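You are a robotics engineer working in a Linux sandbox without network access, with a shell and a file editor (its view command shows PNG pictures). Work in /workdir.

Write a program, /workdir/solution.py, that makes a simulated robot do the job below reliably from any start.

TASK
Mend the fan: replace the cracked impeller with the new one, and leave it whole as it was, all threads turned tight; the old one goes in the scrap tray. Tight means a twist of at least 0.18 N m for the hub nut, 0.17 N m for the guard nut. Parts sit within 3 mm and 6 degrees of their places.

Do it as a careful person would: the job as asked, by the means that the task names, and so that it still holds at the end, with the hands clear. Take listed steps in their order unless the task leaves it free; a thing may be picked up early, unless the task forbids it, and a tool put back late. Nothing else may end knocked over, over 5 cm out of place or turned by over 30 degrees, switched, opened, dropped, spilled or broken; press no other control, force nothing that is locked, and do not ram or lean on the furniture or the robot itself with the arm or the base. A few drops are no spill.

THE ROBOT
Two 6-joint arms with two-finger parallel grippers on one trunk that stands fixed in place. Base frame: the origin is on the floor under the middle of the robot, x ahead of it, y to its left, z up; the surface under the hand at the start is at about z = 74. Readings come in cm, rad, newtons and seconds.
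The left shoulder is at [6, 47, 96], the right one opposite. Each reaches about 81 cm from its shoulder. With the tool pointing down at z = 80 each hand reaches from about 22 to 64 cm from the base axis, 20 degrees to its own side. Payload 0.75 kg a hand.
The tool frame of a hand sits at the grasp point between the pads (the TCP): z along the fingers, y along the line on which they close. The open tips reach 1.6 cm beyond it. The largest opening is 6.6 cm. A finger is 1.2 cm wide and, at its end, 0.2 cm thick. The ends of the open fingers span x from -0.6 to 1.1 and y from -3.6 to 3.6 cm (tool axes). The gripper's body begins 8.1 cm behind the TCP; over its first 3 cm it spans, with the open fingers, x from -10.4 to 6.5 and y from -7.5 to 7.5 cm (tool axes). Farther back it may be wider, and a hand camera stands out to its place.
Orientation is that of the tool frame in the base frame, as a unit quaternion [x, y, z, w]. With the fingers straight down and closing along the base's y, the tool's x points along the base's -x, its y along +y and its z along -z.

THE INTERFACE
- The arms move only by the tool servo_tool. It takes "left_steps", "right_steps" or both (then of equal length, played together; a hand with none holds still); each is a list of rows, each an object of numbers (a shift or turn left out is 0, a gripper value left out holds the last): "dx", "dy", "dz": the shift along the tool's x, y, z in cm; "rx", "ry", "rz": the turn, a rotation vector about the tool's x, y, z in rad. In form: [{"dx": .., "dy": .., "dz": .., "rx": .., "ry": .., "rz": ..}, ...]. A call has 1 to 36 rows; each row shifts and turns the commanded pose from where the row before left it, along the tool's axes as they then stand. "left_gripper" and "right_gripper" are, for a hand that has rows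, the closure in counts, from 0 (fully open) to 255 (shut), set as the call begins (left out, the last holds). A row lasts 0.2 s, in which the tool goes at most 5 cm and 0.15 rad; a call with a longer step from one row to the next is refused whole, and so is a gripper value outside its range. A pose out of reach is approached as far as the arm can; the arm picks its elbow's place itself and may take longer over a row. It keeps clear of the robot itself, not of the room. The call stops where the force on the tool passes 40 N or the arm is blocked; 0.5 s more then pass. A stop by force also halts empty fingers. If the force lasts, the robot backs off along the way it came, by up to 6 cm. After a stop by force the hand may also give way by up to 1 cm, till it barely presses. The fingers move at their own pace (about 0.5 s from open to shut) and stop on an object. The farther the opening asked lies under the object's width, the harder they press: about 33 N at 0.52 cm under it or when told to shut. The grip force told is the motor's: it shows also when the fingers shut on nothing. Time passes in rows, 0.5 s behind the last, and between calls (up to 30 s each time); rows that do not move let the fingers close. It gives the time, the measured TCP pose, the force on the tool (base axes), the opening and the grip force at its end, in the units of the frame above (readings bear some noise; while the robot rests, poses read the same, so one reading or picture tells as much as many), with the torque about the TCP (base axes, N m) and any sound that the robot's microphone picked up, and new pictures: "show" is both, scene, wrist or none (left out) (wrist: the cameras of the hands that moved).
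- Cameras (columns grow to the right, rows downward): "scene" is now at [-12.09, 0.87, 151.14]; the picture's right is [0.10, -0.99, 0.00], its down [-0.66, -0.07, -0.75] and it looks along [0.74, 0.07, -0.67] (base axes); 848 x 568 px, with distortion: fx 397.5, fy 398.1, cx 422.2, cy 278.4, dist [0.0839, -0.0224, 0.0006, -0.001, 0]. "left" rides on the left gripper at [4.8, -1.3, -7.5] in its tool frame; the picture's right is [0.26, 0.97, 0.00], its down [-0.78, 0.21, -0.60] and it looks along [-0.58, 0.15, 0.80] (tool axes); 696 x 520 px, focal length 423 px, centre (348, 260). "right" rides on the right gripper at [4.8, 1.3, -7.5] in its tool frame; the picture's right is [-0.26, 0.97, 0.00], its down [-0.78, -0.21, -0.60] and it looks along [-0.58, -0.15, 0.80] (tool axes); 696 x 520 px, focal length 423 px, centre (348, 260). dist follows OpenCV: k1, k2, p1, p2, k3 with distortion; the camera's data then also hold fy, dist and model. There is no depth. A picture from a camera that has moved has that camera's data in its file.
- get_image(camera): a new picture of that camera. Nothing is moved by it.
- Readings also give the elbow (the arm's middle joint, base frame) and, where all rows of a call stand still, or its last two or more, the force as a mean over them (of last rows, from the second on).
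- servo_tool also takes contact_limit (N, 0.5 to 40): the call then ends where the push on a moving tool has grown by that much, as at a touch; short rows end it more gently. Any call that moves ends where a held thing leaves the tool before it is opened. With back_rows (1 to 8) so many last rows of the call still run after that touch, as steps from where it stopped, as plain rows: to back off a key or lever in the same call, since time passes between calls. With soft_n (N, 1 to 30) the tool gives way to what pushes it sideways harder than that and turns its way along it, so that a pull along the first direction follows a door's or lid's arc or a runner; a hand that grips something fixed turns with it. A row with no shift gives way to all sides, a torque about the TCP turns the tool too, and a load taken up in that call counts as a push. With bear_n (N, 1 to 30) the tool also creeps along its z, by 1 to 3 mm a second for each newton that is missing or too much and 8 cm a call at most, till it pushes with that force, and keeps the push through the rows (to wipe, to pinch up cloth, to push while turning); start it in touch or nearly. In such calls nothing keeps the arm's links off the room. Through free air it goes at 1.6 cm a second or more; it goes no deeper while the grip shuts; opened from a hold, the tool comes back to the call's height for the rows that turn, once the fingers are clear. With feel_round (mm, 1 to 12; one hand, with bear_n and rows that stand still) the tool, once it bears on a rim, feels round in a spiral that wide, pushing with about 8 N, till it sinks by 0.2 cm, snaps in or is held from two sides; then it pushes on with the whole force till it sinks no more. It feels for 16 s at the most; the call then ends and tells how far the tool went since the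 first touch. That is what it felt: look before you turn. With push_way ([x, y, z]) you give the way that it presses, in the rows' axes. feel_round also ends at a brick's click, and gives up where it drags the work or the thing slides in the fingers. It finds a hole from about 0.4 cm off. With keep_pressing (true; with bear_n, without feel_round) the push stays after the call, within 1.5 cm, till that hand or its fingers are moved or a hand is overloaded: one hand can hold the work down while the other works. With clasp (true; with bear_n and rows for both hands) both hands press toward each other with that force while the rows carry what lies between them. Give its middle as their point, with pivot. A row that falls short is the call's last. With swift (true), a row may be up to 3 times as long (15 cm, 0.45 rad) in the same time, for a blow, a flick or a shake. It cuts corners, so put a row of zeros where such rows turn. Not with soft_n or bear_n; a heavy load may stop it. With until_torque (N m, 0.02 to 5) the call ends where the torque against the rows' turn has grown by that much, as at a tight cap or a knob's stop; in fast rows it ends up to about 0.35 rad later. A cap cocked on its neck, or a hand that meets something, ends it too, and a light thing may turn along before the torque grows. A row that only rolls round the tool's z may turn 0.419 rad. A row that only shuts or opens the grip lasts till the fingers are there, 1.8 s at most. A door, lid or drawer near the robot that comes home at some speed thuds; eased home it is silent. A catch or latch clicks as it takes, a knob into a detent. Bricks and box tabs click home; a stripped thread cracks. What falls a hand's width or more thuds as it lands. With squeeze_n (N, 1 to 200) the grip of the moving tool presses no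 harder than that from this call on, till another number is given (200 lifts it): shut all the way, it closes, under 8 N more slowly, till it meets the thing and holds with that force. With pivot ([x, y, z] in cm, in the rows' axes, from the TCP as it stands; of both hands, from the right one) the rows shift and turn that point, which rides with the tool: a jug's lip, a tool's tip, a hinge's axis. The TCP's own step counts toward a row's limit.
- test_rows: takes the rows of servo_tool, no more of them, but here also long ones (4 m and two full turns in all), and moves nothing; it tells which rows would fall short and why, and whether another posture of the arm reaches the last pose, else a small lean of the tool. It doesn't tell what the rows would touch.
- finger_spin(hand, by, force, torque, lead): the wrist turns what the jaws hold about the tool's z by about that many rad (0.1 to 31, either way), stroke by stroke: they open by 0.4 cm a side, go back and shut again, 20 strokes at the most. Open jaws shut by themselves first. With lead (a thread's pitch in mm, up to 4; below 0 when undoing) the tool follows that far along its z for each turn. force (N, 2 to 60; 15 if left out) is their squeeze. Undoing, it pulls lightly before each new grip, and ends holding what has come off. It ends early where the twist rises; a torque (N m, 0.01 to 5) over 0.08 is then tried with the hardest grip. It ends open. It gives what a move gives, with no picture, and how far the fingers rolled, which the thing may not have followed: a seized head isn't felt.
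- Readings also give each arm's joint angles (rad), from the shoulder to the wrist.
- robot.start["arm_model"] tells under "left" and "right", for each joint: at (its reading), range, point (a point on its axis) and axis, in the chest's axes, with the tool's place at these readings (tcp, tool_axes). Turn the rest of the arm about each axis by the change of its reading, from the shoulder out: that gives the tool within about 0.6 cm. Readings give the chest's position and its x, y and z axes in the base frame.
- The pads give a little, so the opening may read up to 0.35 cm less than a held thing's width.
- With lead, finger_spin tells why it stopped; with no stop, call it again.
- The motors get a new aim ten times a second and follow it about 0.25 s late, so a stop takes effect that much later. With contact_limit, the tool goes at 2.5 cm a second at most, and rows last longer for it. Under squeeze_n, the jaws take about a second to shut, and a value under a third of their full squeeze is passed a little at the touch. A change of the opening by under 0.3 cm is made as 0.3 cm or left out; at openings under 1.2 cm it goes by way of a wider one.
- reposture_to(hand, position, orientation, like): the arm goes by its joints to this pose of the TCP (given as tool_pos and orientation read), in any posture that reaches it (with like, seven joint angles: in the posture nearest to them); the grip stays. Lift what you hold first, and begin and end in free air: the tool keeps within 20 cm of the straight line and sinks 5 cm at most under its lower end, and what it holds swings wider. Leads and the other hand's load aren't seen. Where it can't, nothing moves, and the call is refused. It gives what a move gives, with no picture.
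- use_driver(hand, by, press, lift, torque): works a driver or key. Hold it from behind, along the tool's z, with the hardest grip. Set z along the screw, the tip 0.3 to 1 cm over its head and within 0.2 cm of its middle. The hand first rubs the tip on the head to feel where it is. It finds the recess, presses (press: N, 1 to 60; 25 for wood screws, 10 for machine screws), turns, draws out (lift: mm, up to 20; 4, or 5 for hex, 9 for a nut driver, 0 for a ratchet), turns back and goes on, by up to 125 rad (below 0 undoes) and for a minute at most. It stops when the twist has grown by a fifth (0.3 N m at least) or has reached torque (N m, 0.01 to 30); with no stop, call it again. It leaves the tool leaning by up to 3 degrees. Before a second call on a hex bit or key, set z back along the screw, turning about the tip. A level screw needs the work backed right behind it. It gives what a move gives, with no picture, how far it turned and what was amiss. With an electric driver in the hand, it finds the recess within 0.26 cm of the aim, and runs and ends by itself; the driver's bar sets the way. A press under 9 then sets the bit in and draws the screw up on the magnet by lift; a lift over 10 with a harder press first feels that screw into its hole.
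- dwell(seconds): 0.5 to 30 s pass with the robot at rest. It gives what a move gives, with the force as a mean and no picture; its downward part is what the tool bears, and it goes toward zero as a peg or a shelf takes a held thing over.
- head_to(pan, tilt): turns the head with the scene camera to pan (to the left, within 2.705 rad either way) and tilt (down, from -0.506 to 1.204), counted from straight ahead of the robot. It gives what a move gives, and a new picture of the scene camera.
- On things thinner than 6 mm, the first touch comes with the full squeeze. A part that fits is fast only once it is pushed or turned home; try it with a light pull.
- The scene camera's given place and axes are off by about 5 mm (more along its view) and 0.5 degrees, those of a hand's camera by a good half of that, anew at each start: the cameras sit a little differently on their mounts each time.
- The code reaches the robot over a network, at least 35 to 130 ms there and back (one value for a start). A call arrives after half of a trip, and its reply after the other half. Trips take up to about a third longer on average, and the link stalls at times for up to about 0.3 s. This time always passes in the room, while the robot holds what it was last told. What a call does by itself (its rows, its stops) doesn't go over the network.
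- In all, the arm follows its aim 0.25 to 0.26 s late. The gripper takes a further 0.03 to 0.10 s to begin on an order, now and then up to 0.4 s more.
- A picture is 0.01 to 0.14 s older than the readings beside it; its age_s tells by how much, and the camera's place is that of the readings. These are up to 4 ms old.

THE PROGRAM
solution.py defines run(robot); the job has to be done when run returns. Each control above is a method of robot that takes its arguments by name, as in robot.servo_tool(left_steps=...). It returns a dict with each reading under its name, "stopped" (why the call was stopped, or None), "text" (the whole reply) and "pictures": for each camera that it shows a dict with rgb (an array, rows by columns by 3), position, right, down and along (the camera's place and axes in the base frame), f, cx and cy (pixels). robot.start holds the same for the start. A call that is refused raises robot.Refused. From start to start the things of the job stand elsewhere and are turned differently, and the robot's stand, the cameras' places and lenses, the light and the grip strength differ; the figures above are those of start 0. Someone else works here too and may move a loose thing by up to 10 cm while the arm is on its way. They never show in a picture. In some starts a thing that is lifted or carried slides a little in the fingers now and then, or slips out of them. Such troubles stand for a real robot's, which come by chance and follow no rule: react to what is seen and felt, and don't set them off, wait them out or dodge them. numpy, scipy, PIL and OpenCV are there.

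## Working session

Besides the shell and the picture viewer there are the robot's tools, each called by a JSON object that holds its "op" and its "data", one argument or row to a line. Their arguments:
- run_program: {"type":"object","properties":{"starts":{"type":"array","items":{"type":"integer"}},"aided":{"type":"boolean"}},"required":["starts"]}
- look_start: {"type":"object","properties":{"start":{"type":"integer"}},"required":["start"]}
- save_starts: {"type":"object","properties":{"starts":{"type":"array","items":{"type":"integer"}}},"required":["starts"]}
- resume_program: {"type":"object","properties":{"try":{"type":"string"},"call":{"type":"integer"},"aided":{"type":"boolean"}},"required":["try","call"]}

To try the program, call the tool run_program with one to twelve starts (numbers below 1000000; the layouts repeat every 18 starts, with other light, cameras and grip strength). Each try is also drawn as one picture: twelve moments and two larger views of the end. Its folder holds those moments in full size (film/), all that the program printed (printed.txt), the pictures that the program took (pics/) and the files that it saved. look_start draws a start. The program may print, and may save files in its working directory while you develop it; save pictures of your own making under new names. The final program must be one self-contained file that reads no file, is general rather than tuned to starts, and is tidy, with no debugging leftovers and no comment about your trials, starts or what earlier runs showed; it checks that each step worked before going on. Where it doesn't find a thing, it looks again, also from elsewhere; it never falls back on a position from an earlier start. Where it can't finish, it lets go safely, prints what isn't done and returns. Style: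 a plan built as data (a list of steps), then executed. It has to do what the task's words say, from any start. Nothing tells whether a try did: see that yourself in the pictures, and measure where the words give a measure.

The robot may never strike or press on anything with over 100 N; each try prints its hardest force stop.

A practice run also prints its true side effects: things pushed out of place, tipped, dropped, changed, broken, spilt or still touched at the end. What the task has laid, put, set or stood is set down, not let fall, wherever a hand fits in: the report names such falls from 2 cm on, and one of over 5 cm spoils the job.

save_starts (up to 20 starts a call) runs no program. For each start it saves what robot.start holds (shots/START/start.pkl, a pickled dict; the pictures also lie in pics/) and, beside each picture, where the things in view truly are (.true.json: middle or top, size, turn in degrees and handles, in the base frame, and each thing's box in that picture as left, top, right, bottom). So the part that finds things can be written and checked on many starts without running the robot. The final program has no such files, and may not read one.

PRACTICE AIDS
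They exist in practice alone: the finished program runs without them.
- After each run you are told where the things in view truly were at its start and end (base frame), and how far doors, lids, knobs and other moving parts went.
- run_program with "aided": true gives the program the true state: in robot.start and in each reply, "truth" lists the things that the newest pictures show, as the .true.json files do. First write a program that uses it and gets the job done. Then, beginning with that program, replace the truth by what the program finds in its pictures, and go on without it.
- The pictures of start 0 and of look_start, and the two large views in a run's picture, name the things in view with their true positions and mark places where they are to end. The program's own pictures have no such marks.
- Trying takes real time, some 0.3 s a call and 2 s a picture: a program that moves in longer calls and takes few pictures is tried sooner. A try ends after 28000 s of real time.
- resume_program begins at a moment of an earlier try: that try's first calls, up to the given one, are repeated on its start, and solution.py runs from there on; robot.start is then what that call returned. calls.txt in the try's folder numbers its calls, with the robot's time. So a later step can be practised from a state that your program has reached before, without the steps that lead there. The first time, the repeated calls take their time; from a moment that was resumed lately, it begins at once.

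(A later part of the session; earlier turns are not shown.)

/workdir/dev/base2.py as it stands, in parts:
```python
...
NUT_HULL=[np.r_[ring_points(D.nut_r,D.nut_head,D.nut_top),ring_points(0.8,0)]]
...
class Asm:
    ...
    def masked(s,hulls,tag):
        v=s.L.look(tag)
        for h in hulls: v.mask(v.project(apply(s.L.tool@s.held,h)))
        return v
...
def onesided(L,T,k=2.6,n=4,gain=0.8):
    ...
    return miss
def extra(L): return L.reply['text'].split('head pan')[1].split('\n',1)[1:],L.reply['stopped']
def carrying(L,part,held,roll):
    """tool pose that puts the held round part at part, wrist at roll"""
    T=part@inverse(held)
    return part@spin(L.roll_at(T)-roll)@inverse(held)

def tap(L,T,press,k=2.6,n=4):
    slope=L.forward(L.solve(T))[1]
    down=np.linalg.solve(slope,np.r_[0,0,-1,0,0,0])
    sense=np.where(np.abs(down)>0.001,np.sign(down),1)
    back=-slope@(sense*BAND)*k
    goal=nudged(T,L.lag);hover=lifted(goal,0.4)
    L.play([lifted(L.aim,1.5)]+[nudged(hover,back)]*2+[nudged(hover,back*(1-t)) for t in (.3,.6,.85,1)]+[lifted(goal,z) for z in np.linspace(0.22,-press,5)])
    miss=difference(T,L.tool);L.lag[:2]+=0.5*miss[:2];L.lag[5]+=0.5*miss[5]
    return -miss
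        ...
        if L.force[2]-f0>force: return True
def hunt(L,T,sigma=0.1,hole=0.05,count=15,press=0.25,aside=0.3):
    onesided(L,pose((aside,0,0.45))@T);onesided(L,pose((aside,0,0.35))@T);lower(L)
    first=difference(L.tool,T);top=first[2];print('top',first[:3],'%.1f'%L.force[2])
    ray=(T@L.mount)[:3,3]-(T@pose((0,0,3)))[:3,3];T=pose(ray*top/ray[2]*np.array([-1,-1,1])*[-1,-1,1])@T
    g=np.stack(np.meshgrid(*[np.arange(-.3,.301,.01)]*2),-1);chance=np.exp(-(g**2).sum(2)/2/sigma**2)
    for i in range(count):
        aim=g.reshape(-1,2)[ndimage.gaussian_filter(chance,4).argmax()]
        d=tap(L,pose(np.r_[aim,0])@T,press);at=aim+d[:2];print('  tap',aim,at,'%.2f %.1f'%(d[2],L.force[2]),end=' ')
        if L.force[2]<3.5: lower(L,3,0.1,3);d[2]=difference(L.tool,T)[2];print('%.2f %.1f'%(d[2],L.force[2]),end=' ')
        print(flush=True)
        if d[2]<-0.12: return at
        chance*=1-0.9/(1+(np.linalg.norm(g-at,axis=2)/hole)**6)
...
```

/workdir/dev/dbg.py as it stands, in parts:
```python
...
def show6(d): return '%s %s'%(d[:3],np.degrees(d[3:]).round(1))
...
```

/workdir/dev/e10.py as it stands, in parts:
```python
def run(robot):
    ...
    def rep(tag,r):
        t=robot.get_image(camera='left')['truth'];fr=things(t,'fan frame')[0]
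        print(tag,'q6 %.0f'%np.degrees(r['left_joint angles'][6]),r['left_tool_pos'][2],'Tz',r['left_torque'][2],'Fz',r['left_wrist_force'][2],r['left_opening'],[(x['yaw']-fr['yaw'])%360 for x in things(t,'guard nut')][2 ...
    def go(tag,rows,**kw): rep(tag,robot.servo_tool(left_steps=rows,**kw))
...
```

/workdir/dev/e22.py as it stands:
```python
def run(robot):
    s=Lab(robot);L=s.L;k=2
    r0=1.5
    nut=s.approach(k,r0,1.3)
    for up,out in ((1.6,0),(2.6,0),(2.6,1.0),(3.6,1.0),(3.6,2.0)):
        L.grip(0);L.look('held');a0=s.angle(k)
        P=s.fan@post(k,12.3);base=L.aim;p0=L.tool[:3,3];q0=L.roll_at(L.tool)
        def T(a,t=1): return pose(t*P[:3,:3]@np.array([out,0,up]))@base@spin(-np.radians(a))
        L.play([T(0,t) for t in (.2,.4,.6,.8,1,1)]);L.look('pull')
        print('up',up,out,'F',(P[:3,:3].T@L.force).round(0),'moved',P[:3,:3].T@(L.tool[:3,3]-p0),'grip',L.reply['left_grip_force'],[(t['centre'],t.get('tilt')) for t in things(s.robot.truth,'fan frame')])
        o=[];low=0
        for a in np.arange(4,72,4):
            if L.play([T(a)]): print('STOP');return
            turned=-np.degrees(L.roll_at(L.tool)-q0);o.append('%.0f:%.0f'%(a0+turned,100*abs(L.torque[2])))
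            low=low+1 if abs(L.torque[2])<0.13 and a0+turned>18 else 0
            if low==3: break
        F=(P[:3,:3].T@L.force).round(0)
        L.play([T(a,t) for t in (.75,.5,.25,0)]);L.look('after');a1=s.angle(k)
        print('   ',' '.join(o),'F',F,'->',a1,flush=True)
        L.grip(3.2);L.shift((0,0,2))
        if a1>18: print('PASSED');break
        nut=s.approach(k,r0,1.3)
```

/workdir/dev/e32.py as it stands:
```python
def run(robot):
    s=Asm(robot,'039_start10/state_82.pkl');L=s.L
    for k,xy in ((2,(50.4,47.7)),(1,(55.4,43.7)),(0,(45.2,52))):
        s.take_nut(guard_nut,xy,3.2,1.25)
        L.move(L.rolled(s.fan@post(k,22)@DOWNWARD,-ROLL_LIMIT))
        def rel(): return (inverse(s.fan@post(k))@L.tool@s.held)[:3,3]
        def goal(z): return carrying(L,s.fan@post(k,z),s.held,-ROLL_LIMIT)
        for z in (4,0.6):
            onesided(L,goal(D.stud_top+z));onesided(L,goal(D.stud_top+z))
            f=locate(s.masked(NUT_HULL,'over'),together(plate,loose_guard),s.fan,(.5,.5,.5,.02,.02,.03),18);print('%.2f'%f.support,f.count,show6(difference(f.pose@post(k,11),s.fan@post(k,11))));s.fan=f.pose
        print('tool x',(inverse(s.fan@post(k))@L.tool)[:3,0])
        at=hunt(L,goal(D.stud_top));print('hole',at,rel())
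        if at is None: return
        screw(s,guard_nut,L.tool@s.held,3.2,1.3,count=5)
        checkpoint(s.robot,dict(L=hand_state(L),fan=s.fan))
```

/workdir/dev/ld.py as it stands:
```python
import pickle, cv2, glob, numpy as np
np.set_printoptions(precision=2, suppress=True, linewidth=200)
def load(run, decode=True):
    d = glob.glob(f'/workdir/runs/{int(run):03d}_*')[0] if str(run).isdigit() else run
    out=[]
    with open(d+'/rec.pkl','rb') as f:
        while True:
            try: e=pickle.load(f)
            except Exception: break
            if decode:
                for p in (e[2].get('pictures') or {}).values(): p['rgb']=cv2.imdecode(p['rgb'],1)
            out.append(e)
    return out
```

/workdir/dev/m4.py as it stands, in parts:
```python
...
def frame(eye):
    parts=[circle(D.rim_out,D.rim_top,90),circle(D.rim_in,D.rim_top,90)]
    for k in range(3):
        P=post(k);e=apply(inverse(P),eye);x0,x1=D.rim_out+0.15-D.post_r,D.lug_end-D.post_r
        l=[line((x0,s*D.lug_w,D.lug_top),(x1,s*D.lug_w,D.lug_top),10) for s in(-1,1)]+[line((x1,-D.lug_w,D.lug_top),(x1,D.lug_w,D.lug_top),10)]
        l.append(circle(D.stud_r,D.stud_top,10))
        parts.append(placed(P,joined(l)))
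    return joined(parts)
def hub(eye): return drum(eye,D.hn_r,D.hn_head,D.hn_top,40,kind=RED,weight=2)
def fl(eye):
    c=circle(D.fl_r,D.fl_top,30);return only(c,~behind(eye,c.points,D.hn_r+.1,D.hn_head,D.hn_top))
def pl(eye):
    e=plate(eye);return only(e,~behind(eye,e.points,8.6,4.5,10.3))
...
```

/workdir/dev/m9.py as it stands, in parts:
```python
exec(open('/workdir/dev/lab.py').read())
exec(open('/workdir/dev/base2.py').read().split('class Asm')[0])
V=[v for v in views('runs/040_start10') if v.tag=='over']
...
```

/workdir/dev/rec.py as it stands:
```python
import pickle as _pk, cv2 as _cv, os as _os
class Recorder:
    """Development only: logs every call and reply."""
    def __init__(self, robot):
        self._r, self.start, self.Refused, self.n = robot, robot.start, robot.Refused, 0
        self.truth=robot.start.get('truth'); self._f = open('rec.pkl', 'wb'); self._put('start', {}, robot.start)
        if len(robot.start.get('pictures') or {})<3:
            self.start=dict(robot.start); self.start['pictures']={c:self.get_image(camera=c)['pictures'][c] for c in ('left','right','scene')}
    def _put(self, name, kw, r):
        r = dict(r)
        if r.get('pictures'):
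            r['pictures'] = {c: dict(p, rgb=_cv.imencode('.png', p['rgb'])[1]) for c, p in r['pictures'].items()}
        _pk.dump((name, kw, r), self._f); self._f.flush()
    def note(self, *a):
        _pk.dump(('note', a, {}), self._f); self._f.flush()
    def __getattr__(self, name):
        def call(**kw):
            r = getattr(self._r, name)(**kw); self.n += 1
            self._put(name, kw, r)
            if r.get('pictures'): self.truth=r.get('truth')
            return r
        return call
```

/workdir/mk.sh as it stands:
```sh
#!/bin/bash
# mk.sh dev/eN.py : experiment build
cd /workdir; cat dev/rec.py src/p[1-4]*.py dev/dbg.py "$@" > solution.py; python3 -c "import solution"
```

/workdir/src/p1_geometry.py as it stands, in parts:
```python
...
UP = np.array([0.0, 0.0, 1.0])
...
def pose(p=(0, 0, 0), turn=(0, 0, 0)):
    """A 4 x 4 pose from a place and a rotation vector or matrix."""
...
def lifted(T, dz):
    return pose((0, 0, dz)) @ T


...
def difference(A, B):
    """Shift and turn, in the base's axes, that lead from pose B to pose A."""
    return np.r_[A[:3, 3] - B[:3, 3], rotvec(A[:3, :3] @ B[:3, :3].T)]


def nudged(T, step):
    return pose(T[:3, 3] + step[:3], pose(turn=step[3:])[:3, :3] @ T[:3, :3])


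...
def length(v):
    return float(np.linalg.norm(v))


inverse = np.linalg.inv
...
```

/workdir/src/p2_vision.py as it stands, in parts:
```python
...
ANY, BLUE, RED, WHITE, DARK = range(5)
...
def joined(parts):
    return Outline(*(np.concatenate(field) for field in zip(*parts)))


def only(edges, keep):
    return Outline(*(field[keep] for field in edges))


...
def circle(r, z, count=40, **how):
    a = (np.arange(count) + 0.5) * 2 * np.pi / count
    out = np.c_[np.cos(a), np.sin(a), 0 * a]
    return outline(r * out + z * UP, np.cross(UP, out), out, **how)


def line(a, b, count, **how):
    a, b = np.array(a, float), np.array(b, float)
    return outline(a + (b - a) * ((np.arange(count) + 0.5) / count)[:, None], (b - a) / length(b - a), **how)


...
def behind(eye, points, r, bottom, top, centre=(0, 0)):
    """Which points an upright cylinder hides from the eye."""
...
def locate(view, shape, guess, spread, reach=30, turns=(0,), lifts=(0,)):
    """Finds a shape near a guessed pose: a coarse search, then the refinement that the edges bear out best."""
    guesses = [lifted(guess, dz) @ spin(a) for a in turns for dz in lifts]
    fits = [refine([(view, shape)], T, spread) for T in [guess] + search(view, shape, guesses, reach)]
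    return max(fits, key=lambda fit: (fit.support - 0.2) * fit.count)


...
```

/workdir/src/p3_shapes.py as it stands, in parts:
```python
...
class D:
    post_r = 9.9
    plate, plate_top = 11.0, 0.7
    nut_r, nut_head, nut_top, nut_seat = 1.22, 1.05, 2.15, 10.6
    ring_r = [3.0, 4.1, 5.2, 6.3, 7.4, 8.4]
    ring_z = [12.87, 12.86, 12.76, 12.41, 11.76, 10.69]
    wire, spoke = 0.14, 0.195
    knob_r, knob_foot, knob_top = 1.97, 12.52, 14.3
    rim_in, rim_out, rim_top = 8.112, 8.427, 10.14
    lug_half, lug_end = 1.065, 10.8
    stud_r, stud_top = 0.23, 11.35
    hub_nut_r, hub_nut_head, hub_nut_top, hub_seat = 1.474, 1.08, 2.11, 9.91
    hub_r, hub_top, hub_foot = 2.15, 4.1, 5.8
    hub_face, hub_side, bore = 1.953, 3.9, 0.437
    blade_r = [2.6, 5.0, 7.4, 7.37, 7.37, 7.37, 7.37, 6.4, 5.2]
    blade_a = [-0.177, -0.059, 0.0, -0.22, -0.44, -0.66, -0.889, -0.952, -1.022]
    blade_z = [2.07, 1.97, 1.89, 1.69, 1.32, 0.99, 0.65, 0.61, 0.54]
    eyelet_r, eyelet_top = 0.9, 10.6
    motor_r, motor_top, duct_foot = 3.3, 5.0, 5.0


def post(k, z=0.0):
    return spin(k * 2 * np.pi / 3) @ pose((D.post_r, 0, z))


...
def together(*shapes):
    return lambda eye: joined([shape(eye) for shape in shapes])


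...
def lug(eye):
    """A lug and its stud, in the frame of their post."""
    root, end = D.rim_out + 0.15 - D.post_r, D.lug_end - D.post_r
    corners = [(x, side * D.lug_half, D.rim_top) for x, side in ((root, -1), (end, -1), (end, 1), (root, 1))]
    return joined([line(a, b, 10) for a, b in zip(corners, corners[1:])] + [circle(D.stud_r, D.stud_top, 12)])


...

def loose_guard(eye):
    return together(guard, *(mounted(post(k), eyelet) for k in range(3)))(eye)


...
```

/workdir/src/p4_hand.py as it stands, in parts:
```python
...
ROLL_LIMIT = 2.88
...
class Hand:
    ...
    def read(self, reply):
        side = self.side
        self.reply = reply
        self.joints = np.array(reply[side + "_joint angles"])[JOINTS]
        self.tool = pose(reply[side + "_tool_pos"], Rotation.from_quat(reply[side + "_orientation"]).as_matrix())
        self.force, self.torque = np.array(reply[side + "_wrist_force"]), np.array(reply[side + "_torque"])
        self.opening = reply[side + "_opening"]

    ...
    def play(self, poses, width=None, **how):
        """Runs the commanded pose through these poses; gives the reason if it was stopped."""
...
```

View /workdir/v/a.png

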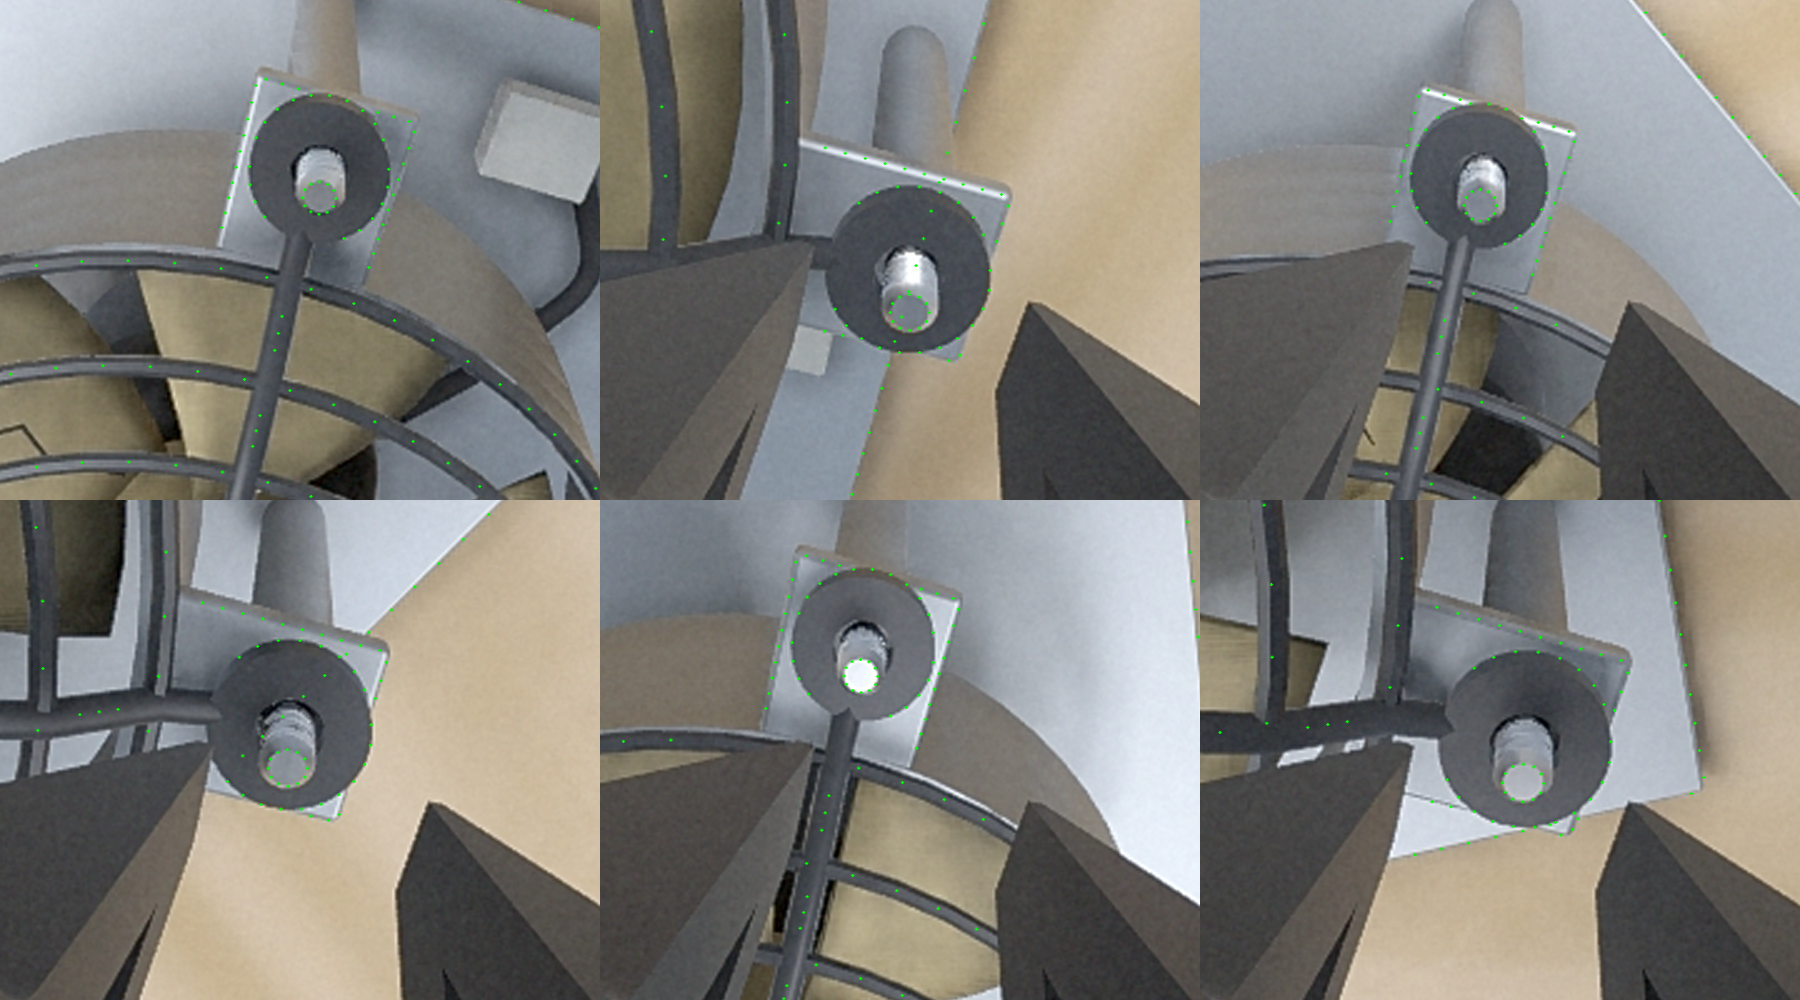

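```bash
cd /workdir; python3 - <<'E'
s=open('src/p3_shapes.py').read()
s=s.replace("ring_z = [12.87, 12.86, 12.76, 12.41, 11.76, 10.69]","ring_z = [12.82, 12.82, 12.71, 12.375, 11.73, 10.64]")
s=s.replace("1.97, 12.52, 14.3","1.97, 12.48, 14.26").replace("0.9, 10.6\n","0.9, 10.56\n").replace("lug_half, lug_end = 1.065, 10.8","lug_half, lug_end = 1.06, 10.77")
s=s.replace("stud_r, stud_top = 0.23, 11.35","stud_r, stud_face, stud_top = 0.3, 0.205, 11.35").replace("plate, plate_top = 11.0, 0.7","plate, plate_top = 10.95, 0.7")
s=s.replace("circle(D.stud_r, D.stud_top, 12)","circle(D.stud_face, D.stud_top, 12)")
s=s.replace('''def loose_guard(eye):''','''def stud(eye):
    """A stud that stands out of its eyelet, with what shows of the lug."""
    edges = lug(eye)
    edges = only(edges, ~behind(eye, edges.points, D.eyelet_r + 0.15, D.rim_top, D.eyelet_top))
    shoulder = circle(D.stud_r, D.stud_top - 0.1, 16, kind=WHITE, weight=2.0)
    across = np.cross(UP, eye) / length(eye[:2])
    sides = [line(D.stud_r * out + 10.8 * UP, D.stud_r * out + 11.2 * UP, 4, outward=out, kind=WHITE, weight=2.0)
             for out in (across, -across)]
    return joined([edges, only(shoulder, shoulder.outward @ eye < 0)] + sides)


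def loose_guard(eye):''')
open('src/p3_shapes.py','w').write(s)
s=open('dev/base2.py').read()
s=s.replace("onesided(L,pose((aside,0,0.45))@T);onesided(L,pose((aside,0,0.35))@T)","onesided(L,T@pose((0,aside,-0.5)));onesided(L,T@pose((0,aside,-0.4)))").replace("aside=0.3","aside=0.5")
s=s.replace("L.play([lifted(L.aim,1.5)]+[nudged(hover,back)]*2+[nudged(hover,back*(1-t)) for t in (.3,.6,.85,1)]","L.play([lifted(L.aim,z) for z in (1,2,2)]+[nudged(hover,back)]*2+[nudged(hover,back*(1-t)) for t in (.3,.6,.85,1)]")
open('dev/base2.py','w').write(s)
s=open('dev/e32.py').read()
old=s[s.index("        def rel()"):s.index("        print('tool x'")]
s=s.replace(old,'''        P=post(k)
        def rel(): return (inverse(s.fan@P)@L.tool@s.held)[:3,3]
        def goal(z): return carrying(L,s.fan@P@pose((0,0,z)),s.held,-ROLL_LIMIT)
        for z in (3.5,0.6):
            onesided(L,goal(D.stud_top+z));onesided(L,goal(D.stud_top+z));v=s.masked(NUT_HULL,'over')
            f=locate(v,together(plate,loose_guard),s.fan,(.5,.5,.5,.02,.02,.03),18);print('%.2f'%f.support,f.count,show6(difference(f.pose@post(k,11),s.fan@post(k,11))));s.fan=f.pose
            if z>2:
                f=locate(v,stud,s.fan@P,(.15,.15,.001,.0001,.0001,.0001),9);P=inverse(s.fan)@f.pose;print('stud %.2f'%f.support,f.count,(inverse(post(k))@P)[:3,3])
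''')
open('dev/e32.py','w').write(s)
E
./mk.sh dev/base2.py dev/e32.py
```

```text
(no output)
```

{"op": "resume_program", "data": {
  "try": "039_start10",
  "call": 1095,
  "aided": true
}}

```text
start 10: the program crashed; ended at 1676 s after 116 calls; force stops 0; side effects: none; picture: runs/041_start10/film.png
truly, at the start (base frame, cm): fan frame middle [44.7, 23.4, 79.7], turned -74.0 degrees; new impeller middle [67.6, 50.6, 76.0], turned -39.0 degrees; fan guard middle [45.7, 23.7, 86.3], turned -74.0 degrees; hub nut middle [44.7, 23.4, 85.0], turned -74.0 degrees; guard nut middle [54.2, 26.1, 85.7], turned -74.0 degrees; guard nut middle [37.6, 30.3, 85.7], turned -74.0 degrees; guard nut middle [42.3, 13.8, 85.7], turned -74.0 degrees; cracked impeller middle [44.7, 23.4, 81.8], turned -74.0 degrees; fan scrap top [43.4, -19.7, 74.4], turned -112.0 degrees; scrap tray middle [43.4, -19.7, 75.7], turned -112.0 degrees
truly, at the end (base frame, cm): fan frame middle [46.0, 25.0, 79.7], turned -80.0 degrees; new impeller middle [45.9, 25.0, 81.8], turned -73.0 degrees; fan guard middle [47.0, 25.1, 86.3], turned -80.0 degrees; hub nut middle [46.0, 25.0, 85.0], turned -111.0 degrees; guard nut middle [45.2, 52.0, 75.1], turned -169.0 degrees; guard nut middle [51.0, 62.9, 75.2], turned -167.0 degrees; guard nut middle [42.7, 15.7, 85.8], turned -31.0 degrees; cracked impeller middle [31.4, 3.0, 76.0], turned -93.0 degrees; fan scrap top [43.4, -19.7, 74.4], turned -112.0 degrees; scrap tray middle [43.4, -19.7, 75.7], turned -112.0 degrees
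found 0.9722222222087191 [50.19 47.79 73.85]
held 0.9599999999808001 [-0.11  0.04  2.95] [-0.09  0.01  2.97] 2.34
0.86 121 [0.06 0.   0.24] [ 0.5 -0.3 -0.1]
stud 0.61 44 [-0.04  0.01 -0.  ]
0.87 89 [ 0.03 -0.07  0.05] [ 0.2 -0.1  0.1]
tool x [0.59 0.81 0.01]
top [-0.48 -0.31 -0.17] 2.5
  tap [0. 0.] [0.07 0.05] -0.20 4.7 
hole [0.07 0.05] [-0.1  -0.04 10.97]
0 stroke [ 1.  -0.3  4.1] 0.04
  nut 11.02 [([42.7, 15.7, 86.2], -156.0)]
1 stroke [ 2.2 -1.3 -0.6] 0.05
  nut 10.94 [([42.7, 15.7, 86.1], -125.0)]
2 stroke [-0.1  0.3 -0.4] 0.00
  nut 10.87 [([42.7, 15.7, 86.0], -93.0)]
3 stroke [-0.3  0.6 -0.4] 0.09
  nut 10.72 [([42.7, 15.7, 85.9], -62.0)]
4 stroke [0.5 0.3 0. ] 0.06
  nut 10.70 [([42.7, 15.7, 85.8], -31.0)]
found 0.9999999999861111 [55.28 43.99 73.89]
held 0.9199999999816001 [ 0.07 -0.08  3.  ] [-0.03  0.    3.02] 2.34
0.80 109 [-0.62  0.22 -0.53] [-0.1  0.6 -1.4]
stud 0.85 30 [ 0.03 -0.08 -0.  ]
0.80 75 [ 0.01 -0.12  0.06] [-0.1 -0.  -0. ]
tool x [-0.98 -0.2  -0.01]
top [-0.36 -0.49 -1.1 ] 1.0
  tap [0. 0.] [-0.04 -0.06] -0.27 3.1 -0.27 7.4 
hole [-0.04 -0.06] [0.47 0.3  9.97]
0 stroke [0.  1.4 0.5] 0.07
Traceback (most recent call last):
  File "solution.py", line 735, in run
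    screw(s,guard_nut,L.tool@s.held,3.2,1.3,count=5)
    ~~~~~^^^^^^^^^^^^^^^^^^^^^^^^^^^^^^^^^^^^^^^^^^^
  File "solution.py", line 699, in screw
    else: raise Trouble('not on')
          ^^^^^^^^^^^^^^^^^^^^^^^
<run_path>.Trouble: not on
```

```bash
cd /workdir; python3 dev/sh.py runs/041_start10 -t held,over 0: -c 0,520,0,696 -s 0.55 -n 3; python3 - <<'E'
import sys; sys.path.insert(0,'dev')
from ld import *
E=load('runs/041_start10');n=0
for nm,k,r in E:
    if nm not in('note','start'): n+=1
    if 'left_opening' in r and 88<n<106: print(n,r['time_s'],r['left_tool_pos'],r['left_opening'],r['left_grip_force'],r['stopped'],r['text'].split('head pan')[1].split('\n',1)[1:],[x for x in r if x not in E[0][2]], r['text'][:60].replace('\n','|'))
E
```

```text
90 1648.7 [39.39, 32.36, 88.85] 0.0 24.4 None [] ["left joints allow a turn about the tool's z of"] time_s: 1648.7|left_tool_pos: [39.39, 32.36, 88.85]|left_ori
91 1650.6 [39.3, 32.36, 88.75] 0.0 25.1 None [] ["left joints allow a turn about the tool's z of"] time_s: 1650.6|left_tool_pos: [39.3, 32.36, 88.75]|left_orie
92 1651.4 [39.28, 32.29, 88.63] 0.0 25.0 None [] ["left joints allow a turn about the tool's z of"] time_s: 1651.4|left_tool_pos: [39.28, 32.29, 88.63]|left_ori
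93 1652.2 [39.31, 32.3, 88.51] 0.0 24.4 None [] ["left joints allow a turn about the tool's z of"] time_s: 1652.2|left_tool_pos: [39.31, 32.3, 88.51]|left_orie
94 1653.0 [39.28, 32.31, 88.46] 0.0 24.8 None [] ["left joints allow a turn about the tool's z of"] time_s: 1653.0|left_tool_pos: [39.28, 32.31, 88.46]|left_ori
95 1653.8 [39.24, 32.31, 88.37] 0.0 24.6 None [] ["left joints allow a turn about the tool's z of"] time_s: 1653.8|left_tool_pos: [39.24, 32.31, 88.37]|left_ori
96 1654.6 [39.32, 32.28, 88.24] 0.0 25.0 None [] ["left joints allow a turn about the tool's z of"] time_s: 1654.6|left_tool_pos: [39.32, 32.28, 88.24]|left_ori
97 1655.4 [39.24, 32.31, 88.11] 0.0 25.0 None [] ["left joints allow a turn about the tool's z of"] time_s: 1655.4|left_tool_pos: [39.24, 32.31, 88.11]|left_ori
98 1656.2 [39.25, 32.29, 87.97] 0.0 24.4 None [] ["left joints allow a turn about the tool's z of"] time_s: 1656.2|left_tool_pos: [39.25, 32.29, 87.97]|left_ori
99 1657.0 [39.24, 32.29, 87.92] 0.0 24.2 None [] ["left joints allow a turn about the tool's z of"] time_s: 1657.0|left_tool_pos: [39.24, 32.29, 87.92]|left_ori
100 1657.9 [39.27, 32.28, 87.79] 0.0 24.5 None [] ["left joints allow a turn about the tool's z of"] time_s: 1657.9|left_tool_pos: [39.27, 32.28, 87.79]|left_ori
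101 1658.7 [39.26, 32.28, 87.75] 0.0 24.6 None [] ["left joints allow a turn about the tool's z of"] time_s: 1658.7|left_tool_pos: [39.26, 32.28, 87.75]|left_ori
102 1659.5 [39.26, 32.27, 87.6] 0.0 24.9 None [] ["left joints allow a turn about the tool's z of"] time_s: 1659.5|left_tool_pos: [39.26, 32.27, 87.6]|left_orie
103 1660.3 [39.26, 32.27, 87.55] 0.0 24.3 None [] ["left joints allow a turn about the tool's z of"] time_s: 1660.3|left_tool_pos: [39.26, 32.27, 87.55]|left_ori
104 1661.1 [39.23, 32.27, 87.41] 0.0 24.9 None [] ["left joints allow a turn about the tool's z of"] time_s: 1661.1|left_tool_pos: [39.23, 32.27, 87.41]|left_ori
105 1661.9 [39.23, 32.26, 87.27] 0.0 24.8 None [] ["left joints allow a turn about the tool's z of"] time_s: 1661.9|left_tool_pos: [39.23, 32.26, 87.27]|left_ori
```

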